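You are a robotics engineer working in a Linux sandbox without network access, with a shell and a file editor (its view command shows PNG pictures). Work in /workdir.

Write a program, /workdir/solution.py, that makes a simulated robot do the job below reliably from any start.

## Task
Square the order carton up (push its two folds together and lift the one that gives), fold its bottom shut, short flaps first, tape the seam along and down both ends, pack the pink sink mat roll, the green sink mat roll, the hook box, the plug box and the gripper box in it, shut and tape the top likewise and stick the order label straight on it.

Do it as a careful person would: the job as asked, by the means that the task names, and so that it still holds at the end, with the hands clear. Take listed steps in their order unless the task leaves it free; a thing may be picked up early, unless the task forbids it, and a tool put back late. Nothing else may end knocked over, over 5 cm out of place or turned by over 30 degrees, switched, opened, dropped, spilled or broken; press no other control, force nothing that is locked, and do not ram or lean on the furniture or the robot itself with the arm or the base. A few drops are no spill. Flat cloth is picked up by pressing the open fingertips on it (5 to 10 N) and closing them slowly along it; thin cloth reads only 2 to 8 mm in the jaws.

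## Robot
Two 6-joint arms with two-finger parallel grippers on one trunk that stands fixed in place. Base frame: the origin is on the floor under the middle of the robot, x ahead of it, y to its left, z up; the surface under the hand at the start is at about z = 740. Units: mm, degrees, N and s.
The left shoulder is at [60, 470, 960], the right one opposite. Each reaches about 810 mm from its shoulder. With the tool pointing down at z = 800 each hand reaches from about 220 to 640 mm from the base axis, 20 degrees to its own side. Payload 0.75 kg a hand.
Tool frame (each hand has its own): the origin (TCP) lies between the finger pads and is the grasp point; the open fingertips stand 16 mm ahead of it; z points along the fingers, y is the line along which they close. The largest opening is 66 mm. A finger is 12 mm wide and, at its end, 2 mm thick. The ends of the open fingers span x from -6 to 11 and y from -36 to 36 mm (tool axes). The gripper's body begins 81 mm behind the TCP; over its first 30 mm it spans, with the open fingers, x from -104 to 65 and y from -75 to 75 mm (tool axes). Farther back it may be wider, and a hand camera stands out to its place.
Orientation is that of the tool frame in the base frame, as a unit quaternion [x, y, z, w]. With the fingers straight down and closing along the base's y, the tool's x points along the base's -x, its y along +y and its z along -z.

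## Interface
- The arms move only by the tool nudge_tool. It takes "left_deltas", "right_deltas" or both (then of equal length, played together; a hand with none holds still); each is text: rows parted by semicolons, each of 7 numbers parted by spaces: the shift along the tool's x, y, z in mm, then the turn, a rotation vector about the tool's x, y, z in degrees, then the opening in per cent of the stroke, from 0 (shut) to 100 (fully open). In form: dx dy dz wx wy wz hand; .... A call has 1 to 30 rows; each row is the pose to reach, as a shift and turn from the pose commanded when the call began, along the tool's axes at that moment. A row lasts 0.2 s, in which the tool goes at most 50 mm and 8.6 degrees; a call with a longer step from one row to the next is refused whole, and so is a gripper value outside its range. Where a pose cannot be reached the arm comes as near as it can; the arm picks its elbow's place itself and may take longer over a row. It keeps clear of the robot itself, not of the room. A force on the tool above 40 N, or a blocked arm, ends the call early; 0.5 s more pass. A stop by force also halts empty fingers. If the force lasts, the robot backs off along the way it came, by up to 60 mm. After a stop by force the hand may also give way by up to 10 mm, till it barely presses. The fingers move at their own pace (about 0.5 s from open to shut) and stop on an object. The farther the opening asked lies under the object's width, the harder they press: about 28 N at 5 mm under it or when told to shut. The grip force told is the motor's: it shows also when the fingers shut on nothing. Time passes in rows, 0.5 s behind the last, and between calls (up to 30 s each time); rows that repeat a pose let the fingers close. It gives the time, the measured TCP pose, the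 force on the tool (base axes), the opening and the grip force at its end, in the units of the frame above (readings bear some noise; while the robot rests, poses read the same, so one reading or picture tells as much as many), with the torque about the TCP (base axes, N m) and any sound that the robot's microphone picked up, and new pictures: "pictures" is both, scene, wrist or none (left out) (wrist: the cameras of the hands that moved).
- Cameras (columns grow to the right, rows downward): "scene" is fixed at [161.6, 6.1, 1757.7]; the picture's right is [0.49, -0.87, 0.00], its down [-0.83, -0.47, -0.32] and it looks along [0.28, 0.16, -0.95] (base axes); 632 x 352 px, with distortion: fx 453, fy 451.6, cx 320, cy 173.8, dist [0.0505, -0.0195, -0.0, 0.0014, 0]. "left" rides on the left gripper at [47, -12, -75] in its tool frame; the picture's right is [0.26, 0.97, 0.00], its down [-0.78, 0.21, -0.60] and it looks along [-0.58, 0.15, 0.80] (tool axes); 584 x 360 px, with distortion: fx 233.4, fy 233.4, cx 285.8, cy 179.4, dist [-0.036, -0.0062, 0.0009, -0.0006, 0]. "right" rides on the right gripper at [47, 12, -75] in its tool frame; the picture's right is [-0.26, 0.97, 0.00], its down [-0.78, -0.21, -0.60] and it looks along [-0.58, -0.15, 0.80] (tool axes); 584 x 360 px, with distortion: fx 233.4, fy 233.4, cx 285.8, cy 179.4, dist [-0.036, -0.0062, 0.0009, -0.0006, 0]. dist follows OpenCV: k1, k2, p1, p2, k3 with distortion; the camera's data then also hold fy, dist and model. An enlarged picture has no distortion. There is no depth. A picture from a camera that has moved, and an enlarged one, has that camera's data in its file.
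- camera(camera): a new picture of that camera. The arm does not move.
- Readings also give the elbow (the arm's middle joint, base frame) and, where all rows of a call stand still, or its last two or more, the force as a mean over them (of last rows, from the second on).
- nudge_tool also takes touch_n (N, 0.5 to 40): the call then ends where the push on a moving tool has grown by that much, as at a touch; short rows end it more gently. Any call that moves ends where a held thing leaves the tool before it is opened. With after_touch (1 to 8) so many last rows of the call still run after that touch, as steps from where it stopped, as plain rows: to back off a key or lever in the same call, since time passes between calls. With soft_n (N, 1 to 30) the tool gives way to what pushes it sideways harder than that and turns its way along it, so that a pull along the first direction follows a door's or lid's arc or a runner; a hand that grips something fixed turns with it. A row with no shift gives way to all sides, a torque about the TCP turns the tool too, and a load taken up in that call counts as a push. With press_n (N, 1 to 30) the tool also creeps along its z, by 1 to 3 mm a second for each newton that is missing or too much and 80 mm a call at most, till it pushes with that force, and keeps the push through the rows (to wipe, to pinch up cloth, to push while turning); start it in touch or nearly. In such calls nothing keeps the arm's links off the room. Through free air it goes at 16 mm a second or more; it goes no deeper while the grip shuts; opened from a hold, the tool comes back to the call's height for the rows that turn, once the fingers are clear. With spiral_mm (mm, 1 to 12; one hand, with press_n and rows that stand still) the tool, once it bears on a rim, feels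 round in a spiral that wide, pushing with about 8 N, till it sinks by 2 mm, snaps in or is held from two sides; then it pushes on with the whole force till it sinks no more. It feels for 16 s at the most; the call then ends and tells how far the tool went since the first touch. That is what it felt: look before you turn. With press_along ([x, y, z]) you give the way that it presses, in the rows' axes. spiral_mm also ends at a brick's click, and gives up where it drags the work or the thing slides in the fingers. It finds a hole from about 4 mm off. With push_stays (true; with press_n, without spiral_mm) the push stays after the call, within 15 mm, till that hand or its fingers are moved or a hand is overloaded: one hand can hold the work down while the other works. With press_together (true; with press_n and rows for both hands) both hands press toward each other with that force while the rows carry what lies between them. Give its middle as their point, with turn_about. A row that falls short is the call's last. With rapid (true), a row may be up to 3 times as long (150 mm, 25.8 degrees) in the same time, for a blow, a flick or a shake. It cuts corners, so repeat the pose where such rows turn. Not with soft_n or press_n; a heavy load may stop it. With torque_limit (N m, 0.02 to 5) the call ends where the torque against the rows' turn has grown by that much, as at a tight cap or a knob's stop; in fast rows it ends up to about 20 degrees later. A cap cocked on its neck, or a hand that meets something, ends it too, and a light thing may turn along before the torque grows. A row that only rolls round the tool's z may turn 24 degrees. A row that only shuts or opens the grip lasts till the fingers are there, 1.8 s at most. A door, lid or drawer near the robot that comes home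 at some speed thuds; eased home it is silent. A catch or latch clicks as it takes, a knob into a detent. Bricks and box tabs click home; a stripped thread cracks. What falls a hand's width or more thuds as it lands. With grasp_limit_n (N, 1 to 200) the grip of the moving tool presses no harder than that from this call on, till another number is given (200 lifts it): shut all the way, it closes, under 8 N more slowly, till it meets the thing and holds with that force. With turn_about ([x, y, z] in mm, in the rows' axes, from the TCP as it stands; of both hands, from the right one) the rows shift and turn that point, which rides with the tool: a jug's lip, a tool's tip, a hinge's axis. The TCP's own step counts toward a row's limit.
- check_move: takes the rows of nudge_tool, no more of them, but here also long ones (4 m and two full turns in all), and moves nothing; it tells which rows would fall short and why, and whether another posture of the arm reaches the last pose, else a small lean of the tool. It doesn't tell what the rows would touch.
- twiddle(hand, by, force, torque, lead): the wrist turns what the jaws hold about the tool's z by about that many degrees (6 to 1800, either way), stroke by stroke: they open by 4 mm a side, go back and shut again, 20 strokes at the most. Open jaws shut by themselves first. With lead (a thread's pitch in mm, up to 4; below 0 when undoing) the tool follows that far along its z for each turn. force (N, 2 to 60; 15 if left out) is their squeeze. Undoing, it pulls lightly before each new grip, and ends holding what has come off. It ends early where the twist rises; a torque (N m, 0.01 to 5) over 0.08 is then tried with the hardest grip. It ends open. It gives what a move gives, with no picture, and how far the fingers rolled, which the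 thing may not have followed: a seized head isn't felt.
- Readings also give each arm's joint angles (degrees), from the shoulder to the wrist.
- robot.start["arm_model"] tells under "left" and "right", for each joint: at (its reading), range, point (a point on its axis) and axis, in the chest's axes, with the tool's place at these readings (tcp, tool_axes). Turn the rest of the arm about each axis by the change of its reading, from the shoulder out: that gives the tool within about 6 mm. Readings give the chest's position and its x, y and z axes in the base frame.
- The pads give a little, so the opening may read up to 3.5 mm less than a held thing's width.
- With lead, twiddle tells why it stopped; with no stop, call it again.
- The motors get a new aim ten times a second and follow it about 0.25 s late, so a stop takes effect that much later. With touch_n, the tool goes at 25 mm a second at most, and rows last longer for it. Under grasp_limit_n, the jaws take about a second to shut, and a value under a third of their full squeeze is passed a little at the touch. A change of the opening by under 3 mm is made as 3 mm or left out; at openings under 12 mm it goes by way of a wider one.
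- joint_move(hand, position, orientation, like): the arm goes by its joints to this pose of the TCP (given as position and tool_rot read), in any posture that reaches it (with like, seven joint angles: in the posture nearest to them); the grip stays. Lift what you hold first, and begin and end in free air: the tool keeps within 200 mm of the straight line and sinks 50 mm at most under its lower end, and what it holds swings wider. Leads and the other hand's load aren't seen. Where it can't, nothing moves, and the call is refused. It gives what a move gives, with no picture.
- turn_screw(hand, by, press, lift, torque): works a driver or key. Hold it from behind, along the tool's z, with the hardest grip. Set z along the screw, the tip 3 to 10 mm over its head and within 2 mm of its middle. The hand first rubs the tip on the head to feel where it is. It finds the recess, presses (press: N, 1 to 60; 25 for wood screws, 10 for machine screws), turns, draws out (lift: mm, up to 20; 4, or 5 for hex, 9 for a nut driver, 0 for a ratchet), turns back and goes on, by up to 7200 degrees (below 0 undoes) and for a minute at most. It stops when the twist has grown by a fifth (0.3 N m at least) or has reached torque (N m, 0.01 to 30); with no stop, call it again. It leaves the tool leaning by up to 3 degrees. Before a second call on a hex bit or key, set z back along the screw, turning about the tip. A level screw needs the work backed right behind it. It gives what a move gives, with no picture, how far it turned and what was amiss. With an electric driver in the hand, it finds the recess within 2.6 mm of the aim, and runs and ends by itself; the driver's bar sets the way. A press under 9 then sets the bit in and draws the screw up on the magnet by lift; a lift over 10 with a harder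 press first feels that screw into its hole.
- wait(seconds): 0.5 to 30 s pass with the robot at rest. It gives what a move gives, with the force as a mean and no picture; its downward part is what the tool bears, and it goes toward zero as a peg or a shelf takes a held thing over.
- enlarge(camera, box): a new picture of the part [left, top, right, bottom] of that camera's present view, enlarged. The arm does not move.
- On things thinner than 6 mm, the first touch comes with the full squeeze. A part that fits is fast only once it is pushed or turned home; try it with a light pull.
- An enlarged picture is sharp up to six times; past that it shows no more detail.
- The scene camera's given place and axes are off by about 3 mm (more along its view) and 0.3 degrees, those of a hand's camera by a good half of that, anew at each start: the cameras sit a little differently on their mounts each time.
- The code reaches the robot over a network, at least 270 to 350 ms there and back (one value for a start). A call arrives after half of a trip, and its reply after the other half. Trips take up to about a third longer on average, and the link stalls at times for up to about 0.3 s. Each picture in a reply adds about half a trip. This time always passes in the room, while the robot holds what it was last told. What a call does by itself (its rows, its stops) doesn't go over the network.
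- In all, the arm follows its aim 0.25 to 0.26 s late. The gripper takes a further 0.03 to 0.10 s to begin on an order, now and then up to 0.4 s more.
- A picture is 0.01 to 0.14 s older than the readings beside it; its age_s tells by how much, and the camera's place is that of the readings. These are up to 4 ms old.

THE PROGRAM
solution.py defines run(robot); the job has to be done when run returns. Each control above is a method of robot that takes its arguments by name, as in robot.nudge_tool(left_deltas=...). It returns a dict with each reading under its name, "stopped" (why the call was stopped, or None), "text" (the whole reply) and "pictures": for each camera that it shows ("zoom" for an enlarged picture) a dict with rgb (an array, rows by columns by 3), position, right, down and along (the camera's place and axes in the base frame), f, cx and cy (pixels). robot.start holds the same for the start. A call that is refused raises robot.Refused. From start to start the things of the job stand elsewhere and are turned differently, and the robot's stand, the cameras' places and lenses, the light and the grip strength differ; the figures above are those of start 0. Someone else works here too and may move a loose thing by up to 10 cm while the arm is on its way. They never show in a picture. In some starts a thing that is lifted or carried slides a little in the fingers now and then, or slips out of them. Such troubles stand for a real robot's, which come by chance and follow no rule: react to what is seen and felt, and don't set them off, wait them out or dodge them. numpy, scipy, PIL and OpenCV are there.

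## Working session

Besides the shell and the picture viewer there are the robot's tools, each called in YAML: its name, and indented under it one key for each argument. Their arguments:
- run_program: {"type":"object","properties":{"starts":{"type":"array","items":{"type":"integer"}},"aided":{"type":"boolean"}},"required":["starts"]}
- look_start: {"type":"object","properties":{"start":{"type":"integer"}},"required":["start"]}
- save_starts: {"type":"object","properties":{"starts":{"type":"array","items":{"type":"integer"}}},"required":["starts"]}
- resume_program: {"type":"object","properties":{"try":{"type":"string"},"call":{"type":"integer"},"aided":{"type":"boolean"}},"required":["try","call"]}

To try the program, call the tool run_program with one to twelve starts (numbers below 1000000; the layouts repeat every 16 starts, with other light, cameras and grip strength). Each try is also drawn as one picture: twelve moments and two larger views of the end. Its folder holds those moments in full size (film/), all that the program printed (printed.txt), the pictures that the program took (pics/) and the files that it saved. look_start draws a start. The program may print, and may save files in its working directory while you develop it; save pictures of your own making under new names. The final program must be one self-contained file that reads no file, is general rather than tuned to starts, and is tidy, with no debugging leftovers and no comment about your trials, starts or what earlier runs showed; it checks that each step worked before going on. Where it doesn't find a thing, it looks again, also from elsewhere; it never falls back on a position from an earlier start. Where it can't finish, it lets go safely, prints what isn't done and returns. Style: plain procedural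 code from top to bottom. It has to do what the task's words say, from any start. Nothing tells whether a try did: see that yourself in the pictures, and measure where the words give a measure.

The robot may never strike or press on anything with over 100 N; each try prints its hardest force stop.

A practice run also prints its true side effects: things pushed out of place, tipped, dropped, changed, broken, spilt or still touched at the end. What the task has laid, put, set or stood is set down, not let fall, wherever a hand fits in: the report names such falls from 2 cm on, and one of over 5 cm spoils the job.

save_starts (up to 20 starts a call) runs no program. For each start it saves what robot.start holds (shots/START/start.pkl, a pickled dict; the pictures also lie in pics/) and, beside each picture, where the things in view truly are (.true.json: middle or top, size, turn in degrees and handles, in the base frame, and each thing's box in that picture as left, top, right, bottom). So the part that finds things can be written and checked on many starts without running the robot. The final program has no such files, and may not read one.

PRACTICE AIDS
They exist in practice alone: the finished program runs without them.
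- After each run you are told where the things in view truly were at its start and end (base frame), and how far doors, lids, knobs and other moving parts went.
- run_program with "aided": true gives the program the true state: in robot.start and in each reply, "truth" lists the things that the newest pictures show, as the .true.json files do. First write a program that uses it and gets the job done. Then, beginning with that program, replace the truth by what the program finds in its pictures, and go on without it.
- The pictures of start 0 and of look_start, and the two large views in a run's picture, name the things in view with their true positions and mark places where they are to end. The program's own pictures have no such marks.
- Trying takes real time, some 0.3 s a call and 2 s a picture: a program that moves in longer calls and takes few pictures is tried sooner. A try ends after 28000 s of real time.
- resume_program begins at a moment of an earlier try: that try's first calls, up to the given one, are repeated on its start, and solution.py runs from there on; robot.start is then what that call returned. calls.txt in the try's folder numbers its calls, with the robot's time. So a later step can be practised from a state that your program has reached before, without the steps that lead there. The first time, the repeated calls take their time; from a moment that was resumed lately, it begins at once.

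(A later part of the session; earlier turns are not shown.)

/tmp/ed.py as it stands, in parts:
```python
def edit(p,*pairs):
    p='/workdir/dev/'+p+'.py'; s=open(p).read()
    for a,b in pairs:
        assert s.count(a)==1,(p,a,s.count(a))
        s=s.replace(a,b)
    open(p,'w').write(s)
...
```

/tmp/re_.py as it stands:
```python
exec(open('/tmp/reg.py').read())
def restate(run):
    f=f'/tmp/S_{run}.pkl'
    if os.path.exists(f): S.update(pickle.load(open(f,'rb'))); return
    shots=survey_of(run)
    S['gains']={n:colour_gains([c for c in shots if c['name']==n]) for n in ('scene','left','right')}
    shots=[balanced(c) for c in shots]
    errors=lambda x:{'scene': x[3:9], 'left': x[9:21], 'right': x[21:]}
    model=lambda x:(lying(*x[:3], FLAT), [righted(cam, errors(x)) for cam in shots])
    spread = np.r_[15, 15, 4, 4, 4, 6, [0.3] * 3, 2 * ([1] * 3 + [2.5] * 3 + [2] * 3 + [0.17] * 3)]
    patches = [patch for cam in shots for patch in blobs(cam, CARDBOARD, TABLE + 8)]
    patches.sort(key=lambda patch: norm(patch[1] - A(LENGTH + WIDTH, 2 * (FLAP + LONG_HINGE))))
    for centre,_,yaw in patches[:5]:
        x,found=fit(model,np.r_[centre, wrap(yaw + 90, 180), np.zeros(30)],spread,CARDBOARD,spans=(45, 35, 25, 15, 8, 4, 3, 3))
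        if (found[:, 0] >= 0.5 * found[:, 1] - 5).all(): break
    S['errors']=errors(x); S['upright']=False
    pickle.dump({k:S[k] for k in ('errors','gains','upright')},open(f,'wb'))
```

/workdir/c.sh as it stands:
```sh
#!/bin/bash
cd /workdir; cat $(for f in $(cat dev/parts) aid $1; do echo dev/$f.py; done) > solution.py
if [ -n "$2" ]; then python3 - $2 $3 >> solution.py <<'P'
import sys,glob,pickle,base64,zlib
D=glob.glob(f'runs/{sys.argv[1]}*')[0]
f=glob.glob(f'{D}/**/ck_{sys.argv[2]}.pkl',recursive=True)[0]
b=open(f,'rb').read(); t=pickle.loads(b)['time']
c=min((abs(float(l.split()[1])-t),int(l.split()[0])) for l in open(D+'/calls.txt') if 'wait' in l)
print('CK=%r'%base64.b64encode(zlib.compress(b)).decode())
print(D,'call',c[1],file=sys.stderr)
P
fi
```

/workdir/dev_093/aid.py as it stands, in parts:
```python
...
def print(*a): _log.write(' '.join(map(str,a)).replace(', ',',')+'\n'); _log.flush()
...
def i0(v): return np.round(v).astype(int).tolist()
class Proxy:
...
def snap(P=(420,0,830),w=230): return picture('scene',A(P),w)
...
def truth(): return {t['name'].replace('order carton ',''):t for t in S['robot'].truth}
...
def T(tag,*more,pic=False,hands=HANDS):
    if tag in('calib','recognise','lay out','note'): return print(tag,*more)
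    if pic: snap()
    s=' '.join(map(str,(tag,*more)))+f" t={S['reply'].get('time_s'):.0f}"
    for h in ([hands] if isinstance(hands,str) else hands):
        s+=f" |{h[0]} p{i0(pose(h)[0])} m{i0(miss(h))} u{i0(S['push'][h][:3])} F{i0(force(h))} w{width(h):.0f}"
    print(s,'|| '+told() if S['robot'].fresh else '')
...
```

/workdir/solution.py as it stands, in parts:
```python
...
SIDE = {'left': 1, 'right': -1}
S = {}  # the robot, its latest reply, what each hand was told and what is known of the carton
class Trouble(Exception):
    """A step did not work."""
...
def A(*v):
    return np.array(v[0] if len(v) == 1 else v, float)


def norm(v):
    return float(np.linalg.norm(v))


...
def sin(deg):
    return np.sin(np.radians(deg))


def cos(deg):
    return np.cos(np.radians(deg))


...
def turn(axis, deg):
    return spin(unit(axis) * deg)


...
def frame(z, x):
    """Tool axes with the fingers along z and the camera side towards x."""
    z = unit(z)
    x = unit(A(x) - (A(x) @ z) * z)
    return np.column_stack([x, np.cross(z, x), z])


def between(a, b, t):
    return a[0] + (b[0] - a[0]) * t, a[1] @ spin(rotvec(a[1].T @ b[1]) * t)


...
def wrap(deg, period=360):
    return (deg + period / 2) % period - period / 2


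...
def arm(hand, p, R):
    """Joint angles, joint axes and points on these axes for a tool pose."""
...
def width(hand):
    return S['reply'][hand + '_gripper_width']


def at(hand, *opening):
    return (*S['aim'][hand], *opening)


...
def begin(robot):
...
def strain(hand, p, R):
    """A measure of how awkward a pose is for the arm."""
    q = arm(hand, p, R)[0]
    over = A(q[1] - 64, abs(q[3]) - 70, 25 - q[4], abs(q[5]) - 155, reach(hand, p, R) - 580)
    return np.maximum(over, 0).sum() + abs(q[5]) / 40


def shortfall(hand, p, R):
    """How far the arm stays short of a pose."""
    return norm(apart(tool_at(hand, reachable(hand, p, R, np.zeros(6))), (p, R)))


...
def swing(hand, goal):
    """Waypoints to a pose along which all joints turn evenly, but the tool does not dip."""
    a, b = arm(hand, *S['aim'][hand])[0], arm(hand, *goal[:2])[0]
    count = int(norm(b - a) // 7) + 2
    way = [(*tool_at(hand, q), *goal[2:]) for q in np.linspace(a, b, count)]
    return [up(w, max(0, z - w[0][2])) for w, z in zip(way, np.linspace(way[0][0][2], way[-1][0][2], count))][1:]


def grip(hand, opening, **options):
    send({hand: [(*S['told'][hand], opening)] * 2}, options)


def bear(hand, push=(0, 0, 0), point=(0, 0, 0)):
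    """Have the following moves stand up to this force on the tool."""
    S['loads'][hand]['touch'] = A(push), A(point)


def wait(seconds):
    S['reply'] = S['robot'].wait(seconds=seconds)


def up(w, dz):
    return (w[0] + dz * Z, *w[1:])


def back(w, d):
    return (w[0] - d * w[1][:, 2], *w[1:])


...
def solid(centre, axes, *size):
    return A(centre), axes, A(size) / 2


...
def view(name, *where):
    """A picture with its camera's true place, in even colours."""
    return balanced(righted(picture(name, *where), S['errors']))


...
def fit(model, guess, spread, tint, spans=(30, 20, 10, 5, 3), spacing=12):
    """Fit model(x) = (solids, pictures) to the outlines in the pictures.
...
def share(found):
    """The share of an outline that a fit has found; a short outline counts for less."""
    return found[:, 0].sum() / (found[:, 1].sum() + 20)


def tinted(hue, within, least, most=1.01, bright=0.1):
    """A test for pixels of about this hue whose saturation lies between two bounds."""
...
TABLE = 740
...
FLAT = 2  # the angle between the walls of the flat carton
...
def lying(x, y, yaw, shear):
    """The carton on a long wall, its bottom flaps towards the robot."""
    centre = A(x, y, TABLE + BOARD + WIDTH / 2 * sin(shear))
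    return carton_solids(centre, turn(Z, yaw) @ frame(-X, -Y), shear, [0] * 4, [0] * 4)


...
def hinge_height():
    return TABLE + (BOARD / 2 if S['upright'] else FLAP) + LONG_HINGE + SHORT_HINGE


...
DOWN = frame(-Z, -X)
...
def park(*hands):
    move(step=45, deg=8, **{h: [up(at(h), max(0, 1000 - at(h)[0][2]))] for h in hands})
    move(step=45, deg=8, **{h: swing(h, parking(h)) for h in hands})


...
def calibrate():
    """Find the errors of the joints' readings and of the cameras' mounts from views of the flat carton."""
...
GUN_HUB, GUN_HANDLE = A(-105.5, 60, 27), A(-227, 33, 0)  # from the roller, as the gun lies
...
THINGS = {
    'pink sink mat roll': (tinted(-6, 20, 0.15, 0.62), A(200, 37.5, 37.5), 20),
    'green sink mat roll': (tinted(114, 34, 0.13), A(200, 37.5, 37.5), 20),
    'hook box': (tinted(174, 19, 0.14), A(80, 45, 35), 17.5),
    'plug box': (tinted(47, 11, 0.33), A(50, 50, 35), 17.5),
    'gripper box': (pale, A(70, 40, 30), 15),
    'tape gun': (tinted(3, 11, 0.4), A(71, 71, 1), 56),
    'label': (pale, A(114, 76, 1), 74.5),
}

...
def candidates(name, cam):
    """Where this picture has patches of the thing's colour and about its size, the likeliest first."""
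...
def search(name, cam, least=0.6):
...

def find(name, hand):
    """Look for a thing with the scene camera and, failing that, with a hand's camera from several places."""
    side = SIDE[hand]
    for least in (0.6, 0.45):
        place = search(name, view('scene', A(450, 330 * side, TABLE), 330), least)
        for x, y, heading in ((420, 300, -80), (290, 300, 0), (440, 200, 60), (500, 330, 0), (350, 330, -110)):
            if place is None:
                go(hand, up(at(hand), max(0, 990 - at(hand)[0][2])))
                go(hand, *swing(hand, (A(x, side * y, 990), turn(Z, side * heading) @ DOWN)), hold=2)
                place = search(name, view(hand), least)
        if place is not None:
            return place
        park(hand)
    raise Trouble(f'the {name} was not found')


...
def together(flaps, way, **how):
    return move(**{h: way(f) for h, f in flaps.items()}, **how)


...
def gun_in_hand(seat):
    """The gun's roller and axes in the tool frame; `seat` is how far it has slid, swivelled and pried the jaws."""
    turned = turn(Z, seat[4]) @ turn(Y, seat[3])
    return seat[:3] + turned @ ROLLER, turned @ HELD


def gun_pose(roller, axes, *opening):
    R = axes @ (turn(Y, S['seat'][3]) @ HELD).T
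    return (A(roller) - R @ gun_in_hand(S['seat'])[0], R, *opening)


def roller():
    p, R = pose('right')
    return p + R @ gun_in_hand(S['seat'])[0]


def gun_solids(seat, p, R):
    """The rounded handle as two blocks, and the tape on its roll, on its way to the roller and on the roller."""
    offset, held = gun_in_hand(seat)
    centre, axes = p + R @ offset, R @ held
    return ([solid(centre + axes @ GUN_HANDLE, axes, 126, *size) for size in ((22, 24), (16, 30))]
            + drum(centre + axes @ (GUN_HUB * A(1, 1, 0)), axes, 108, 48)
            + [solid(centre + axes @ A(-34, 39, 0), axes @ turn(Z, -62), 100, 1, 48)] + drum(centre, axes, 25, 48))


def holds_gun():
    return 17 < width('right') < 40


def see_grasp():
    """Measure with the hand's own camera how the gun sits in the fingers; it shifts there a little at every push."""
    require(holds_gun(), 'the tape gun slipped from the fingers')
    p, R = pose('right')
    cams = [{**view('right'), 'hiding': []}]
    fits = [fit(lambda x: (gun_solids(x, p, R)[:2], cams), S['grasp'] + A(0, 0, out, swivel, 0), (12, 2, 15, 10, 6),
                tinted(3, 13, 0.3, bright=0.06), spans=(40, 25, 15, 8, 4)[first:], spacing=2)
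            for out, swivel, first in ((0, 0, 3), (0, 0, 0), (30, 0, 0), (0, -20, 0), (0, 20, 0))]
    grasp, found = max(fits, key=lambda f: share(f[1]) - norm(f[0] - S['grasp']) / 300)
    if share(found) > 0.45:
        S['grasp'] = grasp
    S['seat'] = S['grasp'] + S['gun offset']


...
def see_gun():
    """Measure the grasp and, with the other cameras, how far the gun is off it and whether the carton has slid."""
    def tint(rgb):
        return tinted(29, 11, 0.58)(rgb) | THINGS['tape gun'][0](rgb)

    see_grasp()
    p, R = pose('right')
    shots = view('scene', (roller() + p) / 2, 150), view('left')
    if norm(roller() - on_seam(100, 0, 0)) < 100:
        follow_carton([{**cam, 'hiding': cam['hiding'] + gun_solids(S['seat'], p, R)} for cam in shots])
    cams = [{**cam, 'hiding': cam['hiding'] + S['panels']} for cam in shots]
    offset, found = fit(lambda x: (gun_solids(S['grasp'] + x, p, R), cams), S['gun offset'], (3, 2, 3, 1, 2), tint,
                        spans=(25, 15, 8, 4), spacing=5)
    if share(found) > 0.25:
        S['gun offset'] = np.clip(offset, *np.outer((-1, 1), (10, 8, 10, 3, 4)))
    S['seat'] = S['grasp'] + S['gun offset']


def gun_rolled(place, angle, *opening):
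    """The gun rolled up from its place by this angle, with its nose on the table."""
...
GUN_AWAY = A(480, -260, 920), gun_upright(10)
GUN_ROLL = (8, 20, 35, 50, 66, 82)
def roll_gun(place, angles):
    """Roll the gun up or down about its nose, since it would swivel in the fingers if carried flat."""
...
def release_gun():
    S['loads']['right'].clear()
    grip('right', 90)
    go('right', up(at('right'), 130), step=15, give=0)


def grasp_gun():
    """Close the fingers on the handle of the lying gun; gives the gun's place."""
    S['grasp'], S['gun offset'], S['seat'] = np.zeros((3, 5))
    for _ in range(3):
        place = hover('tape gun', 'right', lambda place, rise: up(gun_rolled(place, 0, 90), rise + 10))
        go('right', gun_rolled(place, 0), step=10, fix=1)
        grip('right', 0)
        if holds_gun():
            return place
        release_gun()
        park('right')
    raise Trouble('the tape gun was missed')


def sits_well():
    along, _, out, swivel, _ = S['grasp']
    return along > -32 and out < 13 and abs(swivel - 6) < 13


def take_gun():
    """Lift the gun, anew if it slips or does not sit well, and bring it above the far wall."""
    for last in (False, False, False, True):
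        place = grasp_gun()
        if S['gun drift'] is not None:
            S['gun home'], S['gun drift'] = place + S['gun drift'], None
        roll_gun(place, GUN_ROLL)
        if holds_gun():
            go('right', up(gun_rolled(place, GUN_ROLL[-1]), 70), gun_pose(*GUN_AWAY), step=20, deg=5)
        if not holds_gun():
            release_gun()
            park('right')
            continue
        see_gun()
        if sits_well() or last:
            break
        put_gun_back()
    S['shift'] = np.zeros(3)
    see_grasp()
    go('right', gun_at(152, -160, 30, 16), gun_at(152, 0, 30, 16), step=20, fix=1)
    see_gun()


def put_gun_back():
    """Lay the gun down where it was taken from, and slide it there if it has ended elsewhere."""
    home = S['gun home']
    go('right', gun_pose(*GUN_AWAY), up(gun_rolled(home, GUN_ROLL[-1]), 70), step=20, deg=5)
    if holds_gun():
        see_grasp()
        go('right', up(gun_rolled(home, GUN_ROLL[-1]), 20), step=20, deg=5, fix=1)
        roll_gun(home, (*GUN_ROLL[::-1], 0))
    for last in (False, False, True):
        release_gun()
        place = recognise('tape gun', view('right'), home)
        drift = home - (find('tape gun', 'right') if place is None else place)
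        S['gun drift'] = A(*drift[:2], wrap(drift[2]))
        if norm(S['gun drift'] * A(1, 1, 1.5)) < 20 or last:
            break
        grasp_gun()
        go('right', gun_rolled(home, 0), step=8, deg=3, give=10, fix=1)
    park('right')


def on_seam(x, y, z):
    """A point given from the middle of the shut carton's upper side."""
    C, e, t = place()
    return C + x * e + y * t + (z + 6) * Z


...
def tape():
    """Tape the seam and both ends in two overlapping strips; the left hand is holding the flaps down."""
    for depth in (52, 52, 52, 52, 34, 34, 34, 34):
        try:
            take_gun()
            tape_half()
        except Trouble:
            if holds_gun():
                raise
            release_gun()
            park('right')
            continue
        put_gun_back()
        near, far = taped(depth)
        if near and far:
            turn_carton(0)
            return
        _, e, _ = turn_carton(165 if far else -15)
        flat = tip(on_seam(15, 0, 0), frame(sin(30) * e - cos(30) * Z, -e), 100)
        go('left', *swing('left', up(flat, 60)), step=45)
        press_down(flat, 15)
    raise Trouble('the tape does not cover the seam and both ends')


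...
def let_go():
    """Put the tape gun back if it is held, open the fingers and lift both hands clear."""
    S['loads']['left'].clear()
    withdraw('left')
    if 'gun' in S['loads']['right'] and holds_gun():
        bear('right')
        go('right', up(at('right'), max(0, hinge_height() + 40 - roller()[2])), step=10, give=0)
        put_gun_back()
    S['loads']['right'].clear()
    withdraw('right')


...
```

View /workdir/pics/m.png

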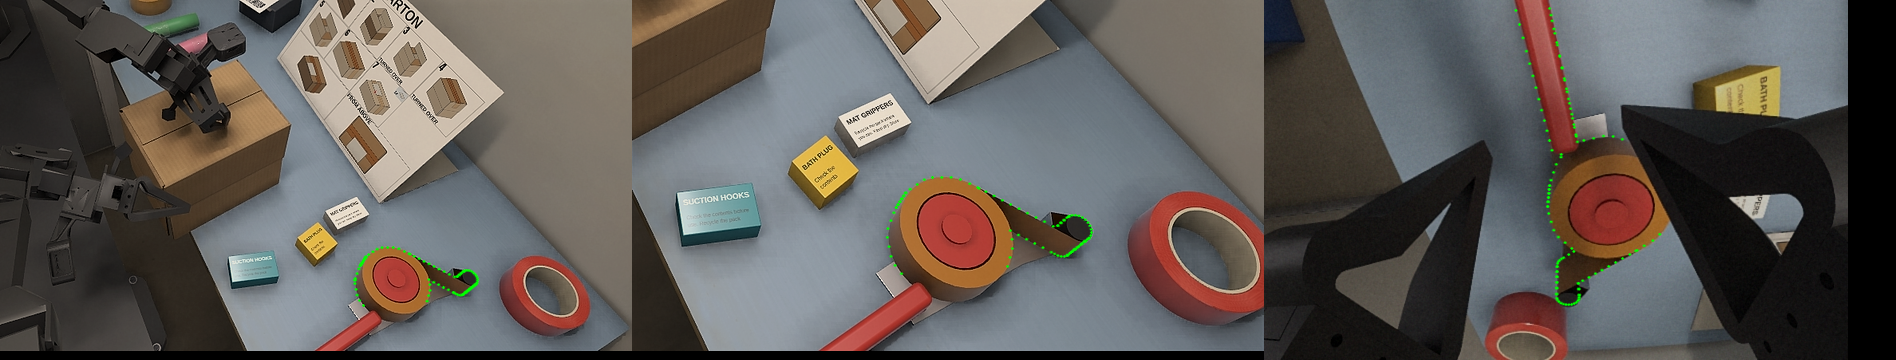

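```bash
cd /workdir && cat /tmp/ed.py && python3 - <<'P'
exec(open('/tmp/ed.py').read())
edit('things',
("""    'label': (pale, A(114, 76, 1), 74.5),
""","""    'gun handle': (tinted(3, 11, 0.4), A(126, 30, 22), 25),
    'label': (pale, A(114, 76, 1), 74.5),
"""),
('''def find(name, hand):
    """Look for a thing with the scene camera and, failing that, with a hand's camera from several places."""
    side = SIDE[hand]
    for least in (0.6, 0.45):
        place = search(name, view('scene', A(450, 330 * side, TABLE), 330), least)
        for x, y, heading in ((420, 300, -80), (290, 300, 0), (440, 200, 60), (500, 330, 0), (350, 330, -110)):
            if place is None:
                go(hand, up(at(hand), max(0, 990 - at(hand)[0][2])))
                go(hand, *swing(hand, (A(x, side * y, 990), turn(Z, side * heading) @ DOWN)), hold=2)
                place = search(name, view(hand), least)
        if place is not None:
            return place
        park(hand)
    raise Trouble(f'the {name} was not found')
''','''def views(hand):
    """Pictures of a hand's side of the table, as far as asked for: the scene camera's, then the hand's own."""
    side = SIDE[hand]
    yield view('scene', A(450, 330 * side, TABLE), 330)
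    for x, y, heading in ((420, 300, -80), (290, 300, 0), (440, 200, 60), (500, 330, 0), (350, 330, -110)):
        go(hand, up(at(hand), max(0, 990 - at(hand)[0][2])))
        go(hand, *swing(hand, (A(x, side * y, 990), turn(Z, side * heading) @ DOWN)), hold=2)
        yield view(hand)
    park(hand)


def find(name, hand):
    """Look for a thing from place after place, and a second time with lower demands."""
    for least in (0.6, 0.45):
        for cam in views(hand):
            place = search(name, cam, least)
            if place is not None:
                return place
    raise Trouble(f'the {name} was not found')
'''))
edit('tape',
('''def gun_solids(seat, p, R):
    """The rounded handle as two blocks, and the tape on its roll, on its way to the roller and on the roller."""
    offset, held = gun_in_hand(seat)
    centre, axes = p + R @ offset, R @ held
    return (''','''def gun_parts(centre, axes):
    """The rounded handle as two blocks, and the tape on its roll, on its way to the roller and on the roller."""
    return ('''),
('''def holds_gun():
    return 17 < width('right') < 40
''','''def gun_solids(seat, p, R):
    offset, held = gun_in_hand(seat)
    return gun_parts(p + R @ offset, R @ held)


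def gun_tint(rgb):
    return tinted(29, 11, 0.58)(rgb) | THINGS['tape gun'][0](rgb)


def holds_gun():
    return 17 < width('right') < 50
'''),
('''    if share(found) > 0.45:
        S['grasp'] = grasp
''','''    S['grasp known'] = share(found) > 0.45 and width('right') < 28
    if S['grasp known']:
        S['grasp'] = grasp
'''),
('''    def tint(rgb):
        return tinted(29, 11, 0.58)(rgb) | THINGS['tape gun'][0](rgb)

''',''),
('''S['gun offset'], (3, 2, 3, 1, 2), tint,
                        spans=(25, 15, 8, 4), spacing=5)''','''S['gun offset'], (3, 2, 3, 1, 2),
                        gun_tint, spans=(25, 15, 8, 4), spacing=5)'''),
('''    return along > -32 and out < 13 and abs(swivel - 6) < 13
''','''    return S['grasp known'] and along > -32 and abs(out) < 13 and abs(swivel - 6) < 13
'''),
('''        if not holds_gun():
            release_gun()
            park('right')
            continue
        see_gun()
''','''        if not holds_gun():
            leave_gun()
            continue
        see_gun()
'''),
('''        drift = home - (find('tape gun', 'right') if place is None else place)
        S['gun drift'] = A(*drift[:2], wrap(drift[2]))
''','''        if place is None:
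            lay_gun_flat()
            place = find('tape gun', 'right')
        S['gun drift'] = A(*(home - place)[:2], wrap(home[2] - place[2]))
'''),
('''def on_seam(x, y, z):''','''def leave_gun():
    """Put the gun back from wherever it is held; if it has slipped out, see that it lies flat."""
    if 'gun' not in S['loads']['right']:
        return
    bear('right')
    if holds_gun():
        go('right', up(at('right'), max(0, hinge_height() + 40 - roller()[2])), step=10, give=0)
        put_gun_back()
    else:
        release_gun()
        lay_gun_flat()


def on_seam(x, y, z):'''),
('''        except Trouble:
            if holds_gun():
                raise
            release_gun()
            park('right')
            continue
''','''        except Trouble:
            leave_gun()
            park('right')
            continue
'''),
('''def grasp_gun():''','''# The ways in which the gun can rest, by its roll about its length: how far its nose points up, how high its handle
# lies, how far to the handle's left the edge is over which it is tipped towards lying flat, and by what angle.
GUN_RESTS = {0: (0, 29, 0, 0), 90: (6, 20, 29, -40), -90: (20, 36, -29, 40), 180: (0, 28, -81, 80)}


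def see_rest():
    """How the gun rests, and the place (x, y, yaw) of its handle, from all views together."""
    def model(place, rest):
        pitch, high = GUN_RESTS[rest][:2]
        axes = turn(Z, place[2]) @ turn(Y, -pitch) @ turn(X, rest)
        centre = A(*place[:2], TABLE + high) - axes @ GUN_HANDLE
        hiding = S['panels'] + [solid(centre + axes @ A(-85, 35, -27.5), axes, 170, 70, 3)]
        return gun_parts(centre, axes), [{**cam, 'hiding': cam['hiding'] + hiding} for cam in cams]

    park('right')
    cams, guesses = list(views('right')), []
    for guess in (guess for cam in cams for guess in candidates('gun handle', cam)[:2]):
        if all(norm(guess - other) > 15 for other in guesses):
            guesses.append(guess)
    fits = [(rest, *fit(lambda x: model(x, rest), guess + A(0, 0, more), (15, 15, 15), gun_tint,
                        spans=(25, 15, 8, 4, 3), spacing=6))
            for guess in guesses for more in (0, 180) for rest in GUN_RESTS]
    fits = [f for f in fits if share(f[2]) > 0.4]
    T('note', 'rests', [(r, i0(x), round(share(f), 2), int(f[:, 0].sum())) for r, x, f in sorted(fits, key=lambda f: -f[2][:, 0].sum())[:4]], len(guesses), LIES())
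    return max(fits, key=lambda f: f[2][:, 0].sum())[:2] if fits else (0, None)


def tip_gun(rest, place):
    """Take the handle from above, draw the gun towards its home and tip it over an edge."""
    def held(place, angle, flip):
        axes = turn(Z, place[2])
        pivot, rolled = A(*place[:2], TABLE) + edge * axes[:, 1], axes @ turn(X, angle)
        return pivot + rolled @ A(0, -edge, high + 6), rolled @ frame(A(sin(15), 0, -cos(15)), flip * X)

    _, high, edge, angle = GUN_RESTS[rest]
    home = S['gun home']
    beside = turn(Z, home[2]) @ (GUN_HANDLE - GUN_HUB - (20 + 0.8 * edge) * Y)
    goal = A(*(home + beside)[:2], place[2] + np.clip(wrap(home[2] - place[2]), -45, 45))
    ways = [[held(place, 0, flip)] + [held(goal, a, flip) for a in np.linspace(0, angle, 5)] for flip in (-1, 1)]
    first, drawn, *tipping = min(ways, key=lambda way: max(strain('right', *w) for w in way))
    go('right', *swing('right', up((*first, 100), 120)), step=40, fix=1)
    go('right', up(first, 30), step=15, fix=1)
    go('right', first, step=10, give=0)
    grip('right', 0)
    T('handle', hands='right')
    if holds_gun():
        go('right', drawn, step=8, deg=3, give=0)
        T('drawn', pic=True, hands='right')
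        go('right', *tipping, step=8, deg=4, give=0)
        T('tipped', pic=True, hands='right')
    grip('right', 90)
    go('right', back(at('right'), 60), up(back(at('right'), 60), 90), step=12, give=0)


def lay_gun_flat():
    """Turn the gun back onto its side plate if it has come down on an edge or on its hub."""
    for _ in range(4):
        rest, place = see_rest()
        if rest == 0:
            return
        tip_gun(rest, place)
    park('right')


def grasp_gun():'''))
for f in ('final','main'):
    edit(f,('''    if 'gun' in S['loads']['right'] and holds_gun():
        bear('right')
        go('right', up(at('right'), max(0, hinge_height() + 40 - roller()[2])), step=10, give=0)
        put_gun_back()
''','''    leave_gun()
'''))
P
cat >> dev/aid.py <<'P'
def LIES():
    g=truth().get('red tape gun')
    return 'true',g and (i0(g['handles'][0]),i0(g['centre']),g.get('tilt'),i0(g['foot_top_z']))
P
cat > dev/e47.py <<'P'
def drop(mode):
    place=grasp_gun()
    if S['gun drift'] is not None: S['gun home'],S['gun drift']=place+S['gun drift'],None
    roll_gun(place,GUN_ROLL)
    top=gun_rolled(place,82)
    if mode==1: go('right',up(top,25),step=20,deg=5)
    if mode==2: go('right',up(top,70),step=20,deg=5)
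    if mode==3: go('right',up(top,70),between(up(top,70),gun_pose(*GUN_AWAY),0.4),step=20,deg=5)
    grip('right',60); wait(1); snap((450,-380,780),260); print('DROPPED',mode,LIES())
def home_it():
    home=S['gun home']
    for last in (False,False,True):
        place=find('tape gun','right'); print('DRIFT',i0(home-place),LIES())
        if norm(A(*(home-place)[:2],1.5*wrap(home[2]-place[2])))<20 or last: break
        grasp_gun(); go('right', gun_rolled(home, 0), step=8, deg=3, give=10, fix=1); release_gun(); park('right')
def run(robot):
    begin(robot); S['robot']=Proxy(robot)
    mode=int(abs(sum(robot.start['left_position']))*10)%4
    try:
        calibrate(); S['panels']=lying(*S['carton'][:3],FLAT)
        drop(mode); leave_gun(); home_it()
        drop(0); release_gun()
        rest,place=see_rest()
        if rest==90:
            keep=GUN_RESTS[90]; GUN_RESTS[90]=(6,20,-24,42)
            tip_gun(rest,place); GUN_RESTS[90]=keep; print('STAGED')
        lay_gun_flat(); home_it()
        print('ALL DONE')
    except Trouble as e: print('TROUBLE',e)
P
python3 mk.py /tmp/x.py; ./c.sh e47; python3 -m py_compile solution.py; cat dev/parts
cat > /tmp/t4.py <<'P'
exec(open('/tmp/re_.py').read())
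S['gun home']=A(495,-349,0)
def mv(h,*w,**k):
    for p in w: print(np.round(p[0]),np.round(arm(h,*p[:2])[0]),round(strain(h,*p[:2])),round(shortfall(h,*p[:2]),1)) if len(w)<6 else None
    S['aim'][h]=w[-1][:2]
go=mv; grip=lambda *a:None; holds_gun=lambda:True
for rest,pl in ((90,(503,-437,15)),(-90,(430,-391,5)),(180,(400,-400,0)),(90,(560,-400,170))):
    S['aim']={'right':(A(250,-495,1120),DOWN)}; print(rest); tip_gun(rest,A(pl))
P
python3 /tmp/t4.py
```

```text
def edit(p,*pairs):
    p='/workdir/dev/'+p+'.py'; s=open(p).read()
    for a,b in pairs:
        assert s.count(a)==1,(p,a,s.count(a))
        s=s.replace(a,b)
    open(p,'w').write(s)
def block(p,start,end,new):
    p='/workdir/dev/'+p+'.py'; s=open(p).read(); i=s.index(start); j=s.index(end,i+1) if end else len(s)
    open(p,'w').write(s[:i]+new+s[j:])
undefined set()
unused top ['run'] []
1929 lines; 0 long
core see carton calib things open_up close tape pack label main
90
[ 503. -437.  796.] [  3.  37.  99.   6.  30. -17.] 0 0.0
[ 503. -437.  766.] [  3.  41.  99.   7.  25. -18.] 0 0.0
[ 374. -419.  766.] [ 11.  27. 128. -16.  10.  26.] 15 0.0
[ 374. -414.  771.] [ 19.  28. 126. -44.  20.  59.] 6 0.0
[ 374. -409.  774.] [ 26.  31. 123. -51.  32.  69.] 2 0.0
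[ 374. -402.  777.] [ 32.  35. 119. -53.  43.  73.] 2 0.0
[ 374. -396.  779.] [ 37.  40. 114. -54.  54.  75.] 2 0.0
[ 358. -358.  823.] [ 44.  33. 112. -45.  62.  70.] 2 0.0
[ 358. -358.  913.] [ 44.  20. 108. -41.  74.  58.] 1 0.0
-90
[ 430. -391.  812.] [ 13.  26. 114.  -5.  25.  12.] 0 0.0
[ 430. -391.  782.] [ 13.  31. 115.  -6.  20.  14.] 6 0.0
[ 374. -373.  782.] [ 20.  26. 125. -19.  16.  38.] 10 0.0
[ 374. -381.  786.] [ 12.  24. 127.  28.  13. -13.] 12 0.0
[ 374. -389.  789.] [  3.  24. 129.  63.  21. -52.] 6 0.0
[ 374. -398.  791.] [ -5.  27. 129.  74.  32. -68.] 5 0.0
[ 374. -407.  791.] [-13.  32. 127.  77.  43. -76.] 9 0.0
[ 358. -444.  835.] [-22.  22. 128.  62.  50. -66.] 2 0.0
[ 358. -444.  925.] [-22.   6. 123.  50.  61. -46.] 1 0.0
180
[ 400. -400.  804.] [ 14.  23. 121. -10.  21.  22.] 4 0.0
[ 400. -400.  774.] [ 14.  29. 121. -13.  15.  26.] 10 0.0
[ 374. -331.  774.] [ 28.  29. 121. -24.  18.  50.] 9 0.0
[ 374. -348.  800.] [ 12.  23. 127.  58.  18. -39.] 7 0.0
[ 374. -372.  818.] [ -6.  26. 129.  77.  41. -68.] 9 0.0
[ 374. -401.  827.] [-21.  36. 125.  77.  64. -77.] 9 0.0
[ 374. -432.  826.] [-30.  51. 116.  73.  84. -81.] 5 0.0
[ 358. -489.  836.] [-40.  50. 113.  63.  88. -77.] 2 0.0
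[ 358. -489.  926.] [-40.  33. 116.  64.  94. -65.] 2 0.0
90
[ 560. -400.  796.] [ 6. 64. 47.  4. 84. 15.] 0 0.0
[ 560. -400.  766.] [ 6. 67. 48.  4. 80. 15.] 3 0.0
[ 374. -419.  766.] [  1.  35. 111.  18.  43.  42.] 1 0.0
[ 369. -422.  771.] [ -2.  32. 118.  32.  36.  24.] 1 0.0
[ 365. -425.  774.] [ -7.  30. 124.  51.  32.  -0.] 0 0.0
[ 360. -429.  777.] [-13.  30. 130.  73.  34. -29.] 3 0.0
[ 354. -433.  779.] [-19.  33. 134.  88.  41. -52.] 19 0.0
[ 333. -467.  823.] [-29.  21. 136.  69.  46. -39.] 1 0.0
[ 333. -467.  913.] [-29.   2. 131.  53.  58. -13.] 0 0.0
```

```bash
cd /workdir && python3 - <<'P'
exec(open('/tmp/ed.py').read())
edit('tape',("rolled @ A(0, -edge, high + 6), rolled @ frame(A(sin(15), 0, -cos(15)), flip * X)","rolled @ A(-10, -edge, high + 5), rolled @ frame(A(sin(5), 0, -cos(5)), flip * X)"))
P
python3 /tmp/t4.py | head -22; ./c.sh e47
```

```text
90
[ 493. -440.  795.] [  4.  40.  93.   1.  43. -12.] 0 0.0
[ 493. -440.  765.] [  4.  44.  93.   2.  39. -13.] 0 0.0
[ 364. -419.  765.] [ 10.  29. 123.  -2.  24.  12.] 2 0.0
[ 364. -414.  770.] [ 17.  30. 121. -23.  30.  37.] 1 0.0
[ 364. -409.  773.] [ 24.  32. 118. -33.  39.  51.] 1 0.0
[ 364. -403.  776.] [ 30.  36. 114. -39.  49.  60.] 1 0.0
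[ 364. -396.  778.] [ 35.  41. 109. -42.  59.  65.] 2 0.0
[ 358. -358.  824.] [ 41.  36. 105. -36.  68.  61.] 2 0.0
[ 358. -358.  914.] [ 41.  24. 101. -33.  81.  52.] 1 0.0
-90
[ 420. -392.  811.] [ 13.  29. 108.  -1.  38.   8.] 0 0.0
[ 420. -392.  781.] [ 13.  33. 109.  -1.  33.   9.] 0 0.0
[ 364. -373.  781.] [ 19.  27. 120.  -3.  28.  22.] 1 0.0
[ 364. -380.  785.] [ 11.  26. 122.  20.  27.  -6.] 0 0.0
[ 364. -389.  788.] [  3.  26. 124.  41.  31. -32.] 1 0.0
[ 364. -397.  790.] [ -5.  29. 123.  54.  39. -50.] 1 0.0
[ 364. -406.  790.] [-13.  33. 122.  60.  48. -62.] 2 0.0
[ 358. -444.  836.] [-20.  25. 121.  49.  56. -55.] 1 0.0
[ 358. -444.  926.] [-20.  11. 116.  42.  69. -40.] 1 0.0
180
[ 390. -400.  803.] [ 13.  26. 116.  -2.  34.  14.] 0 0.0
```

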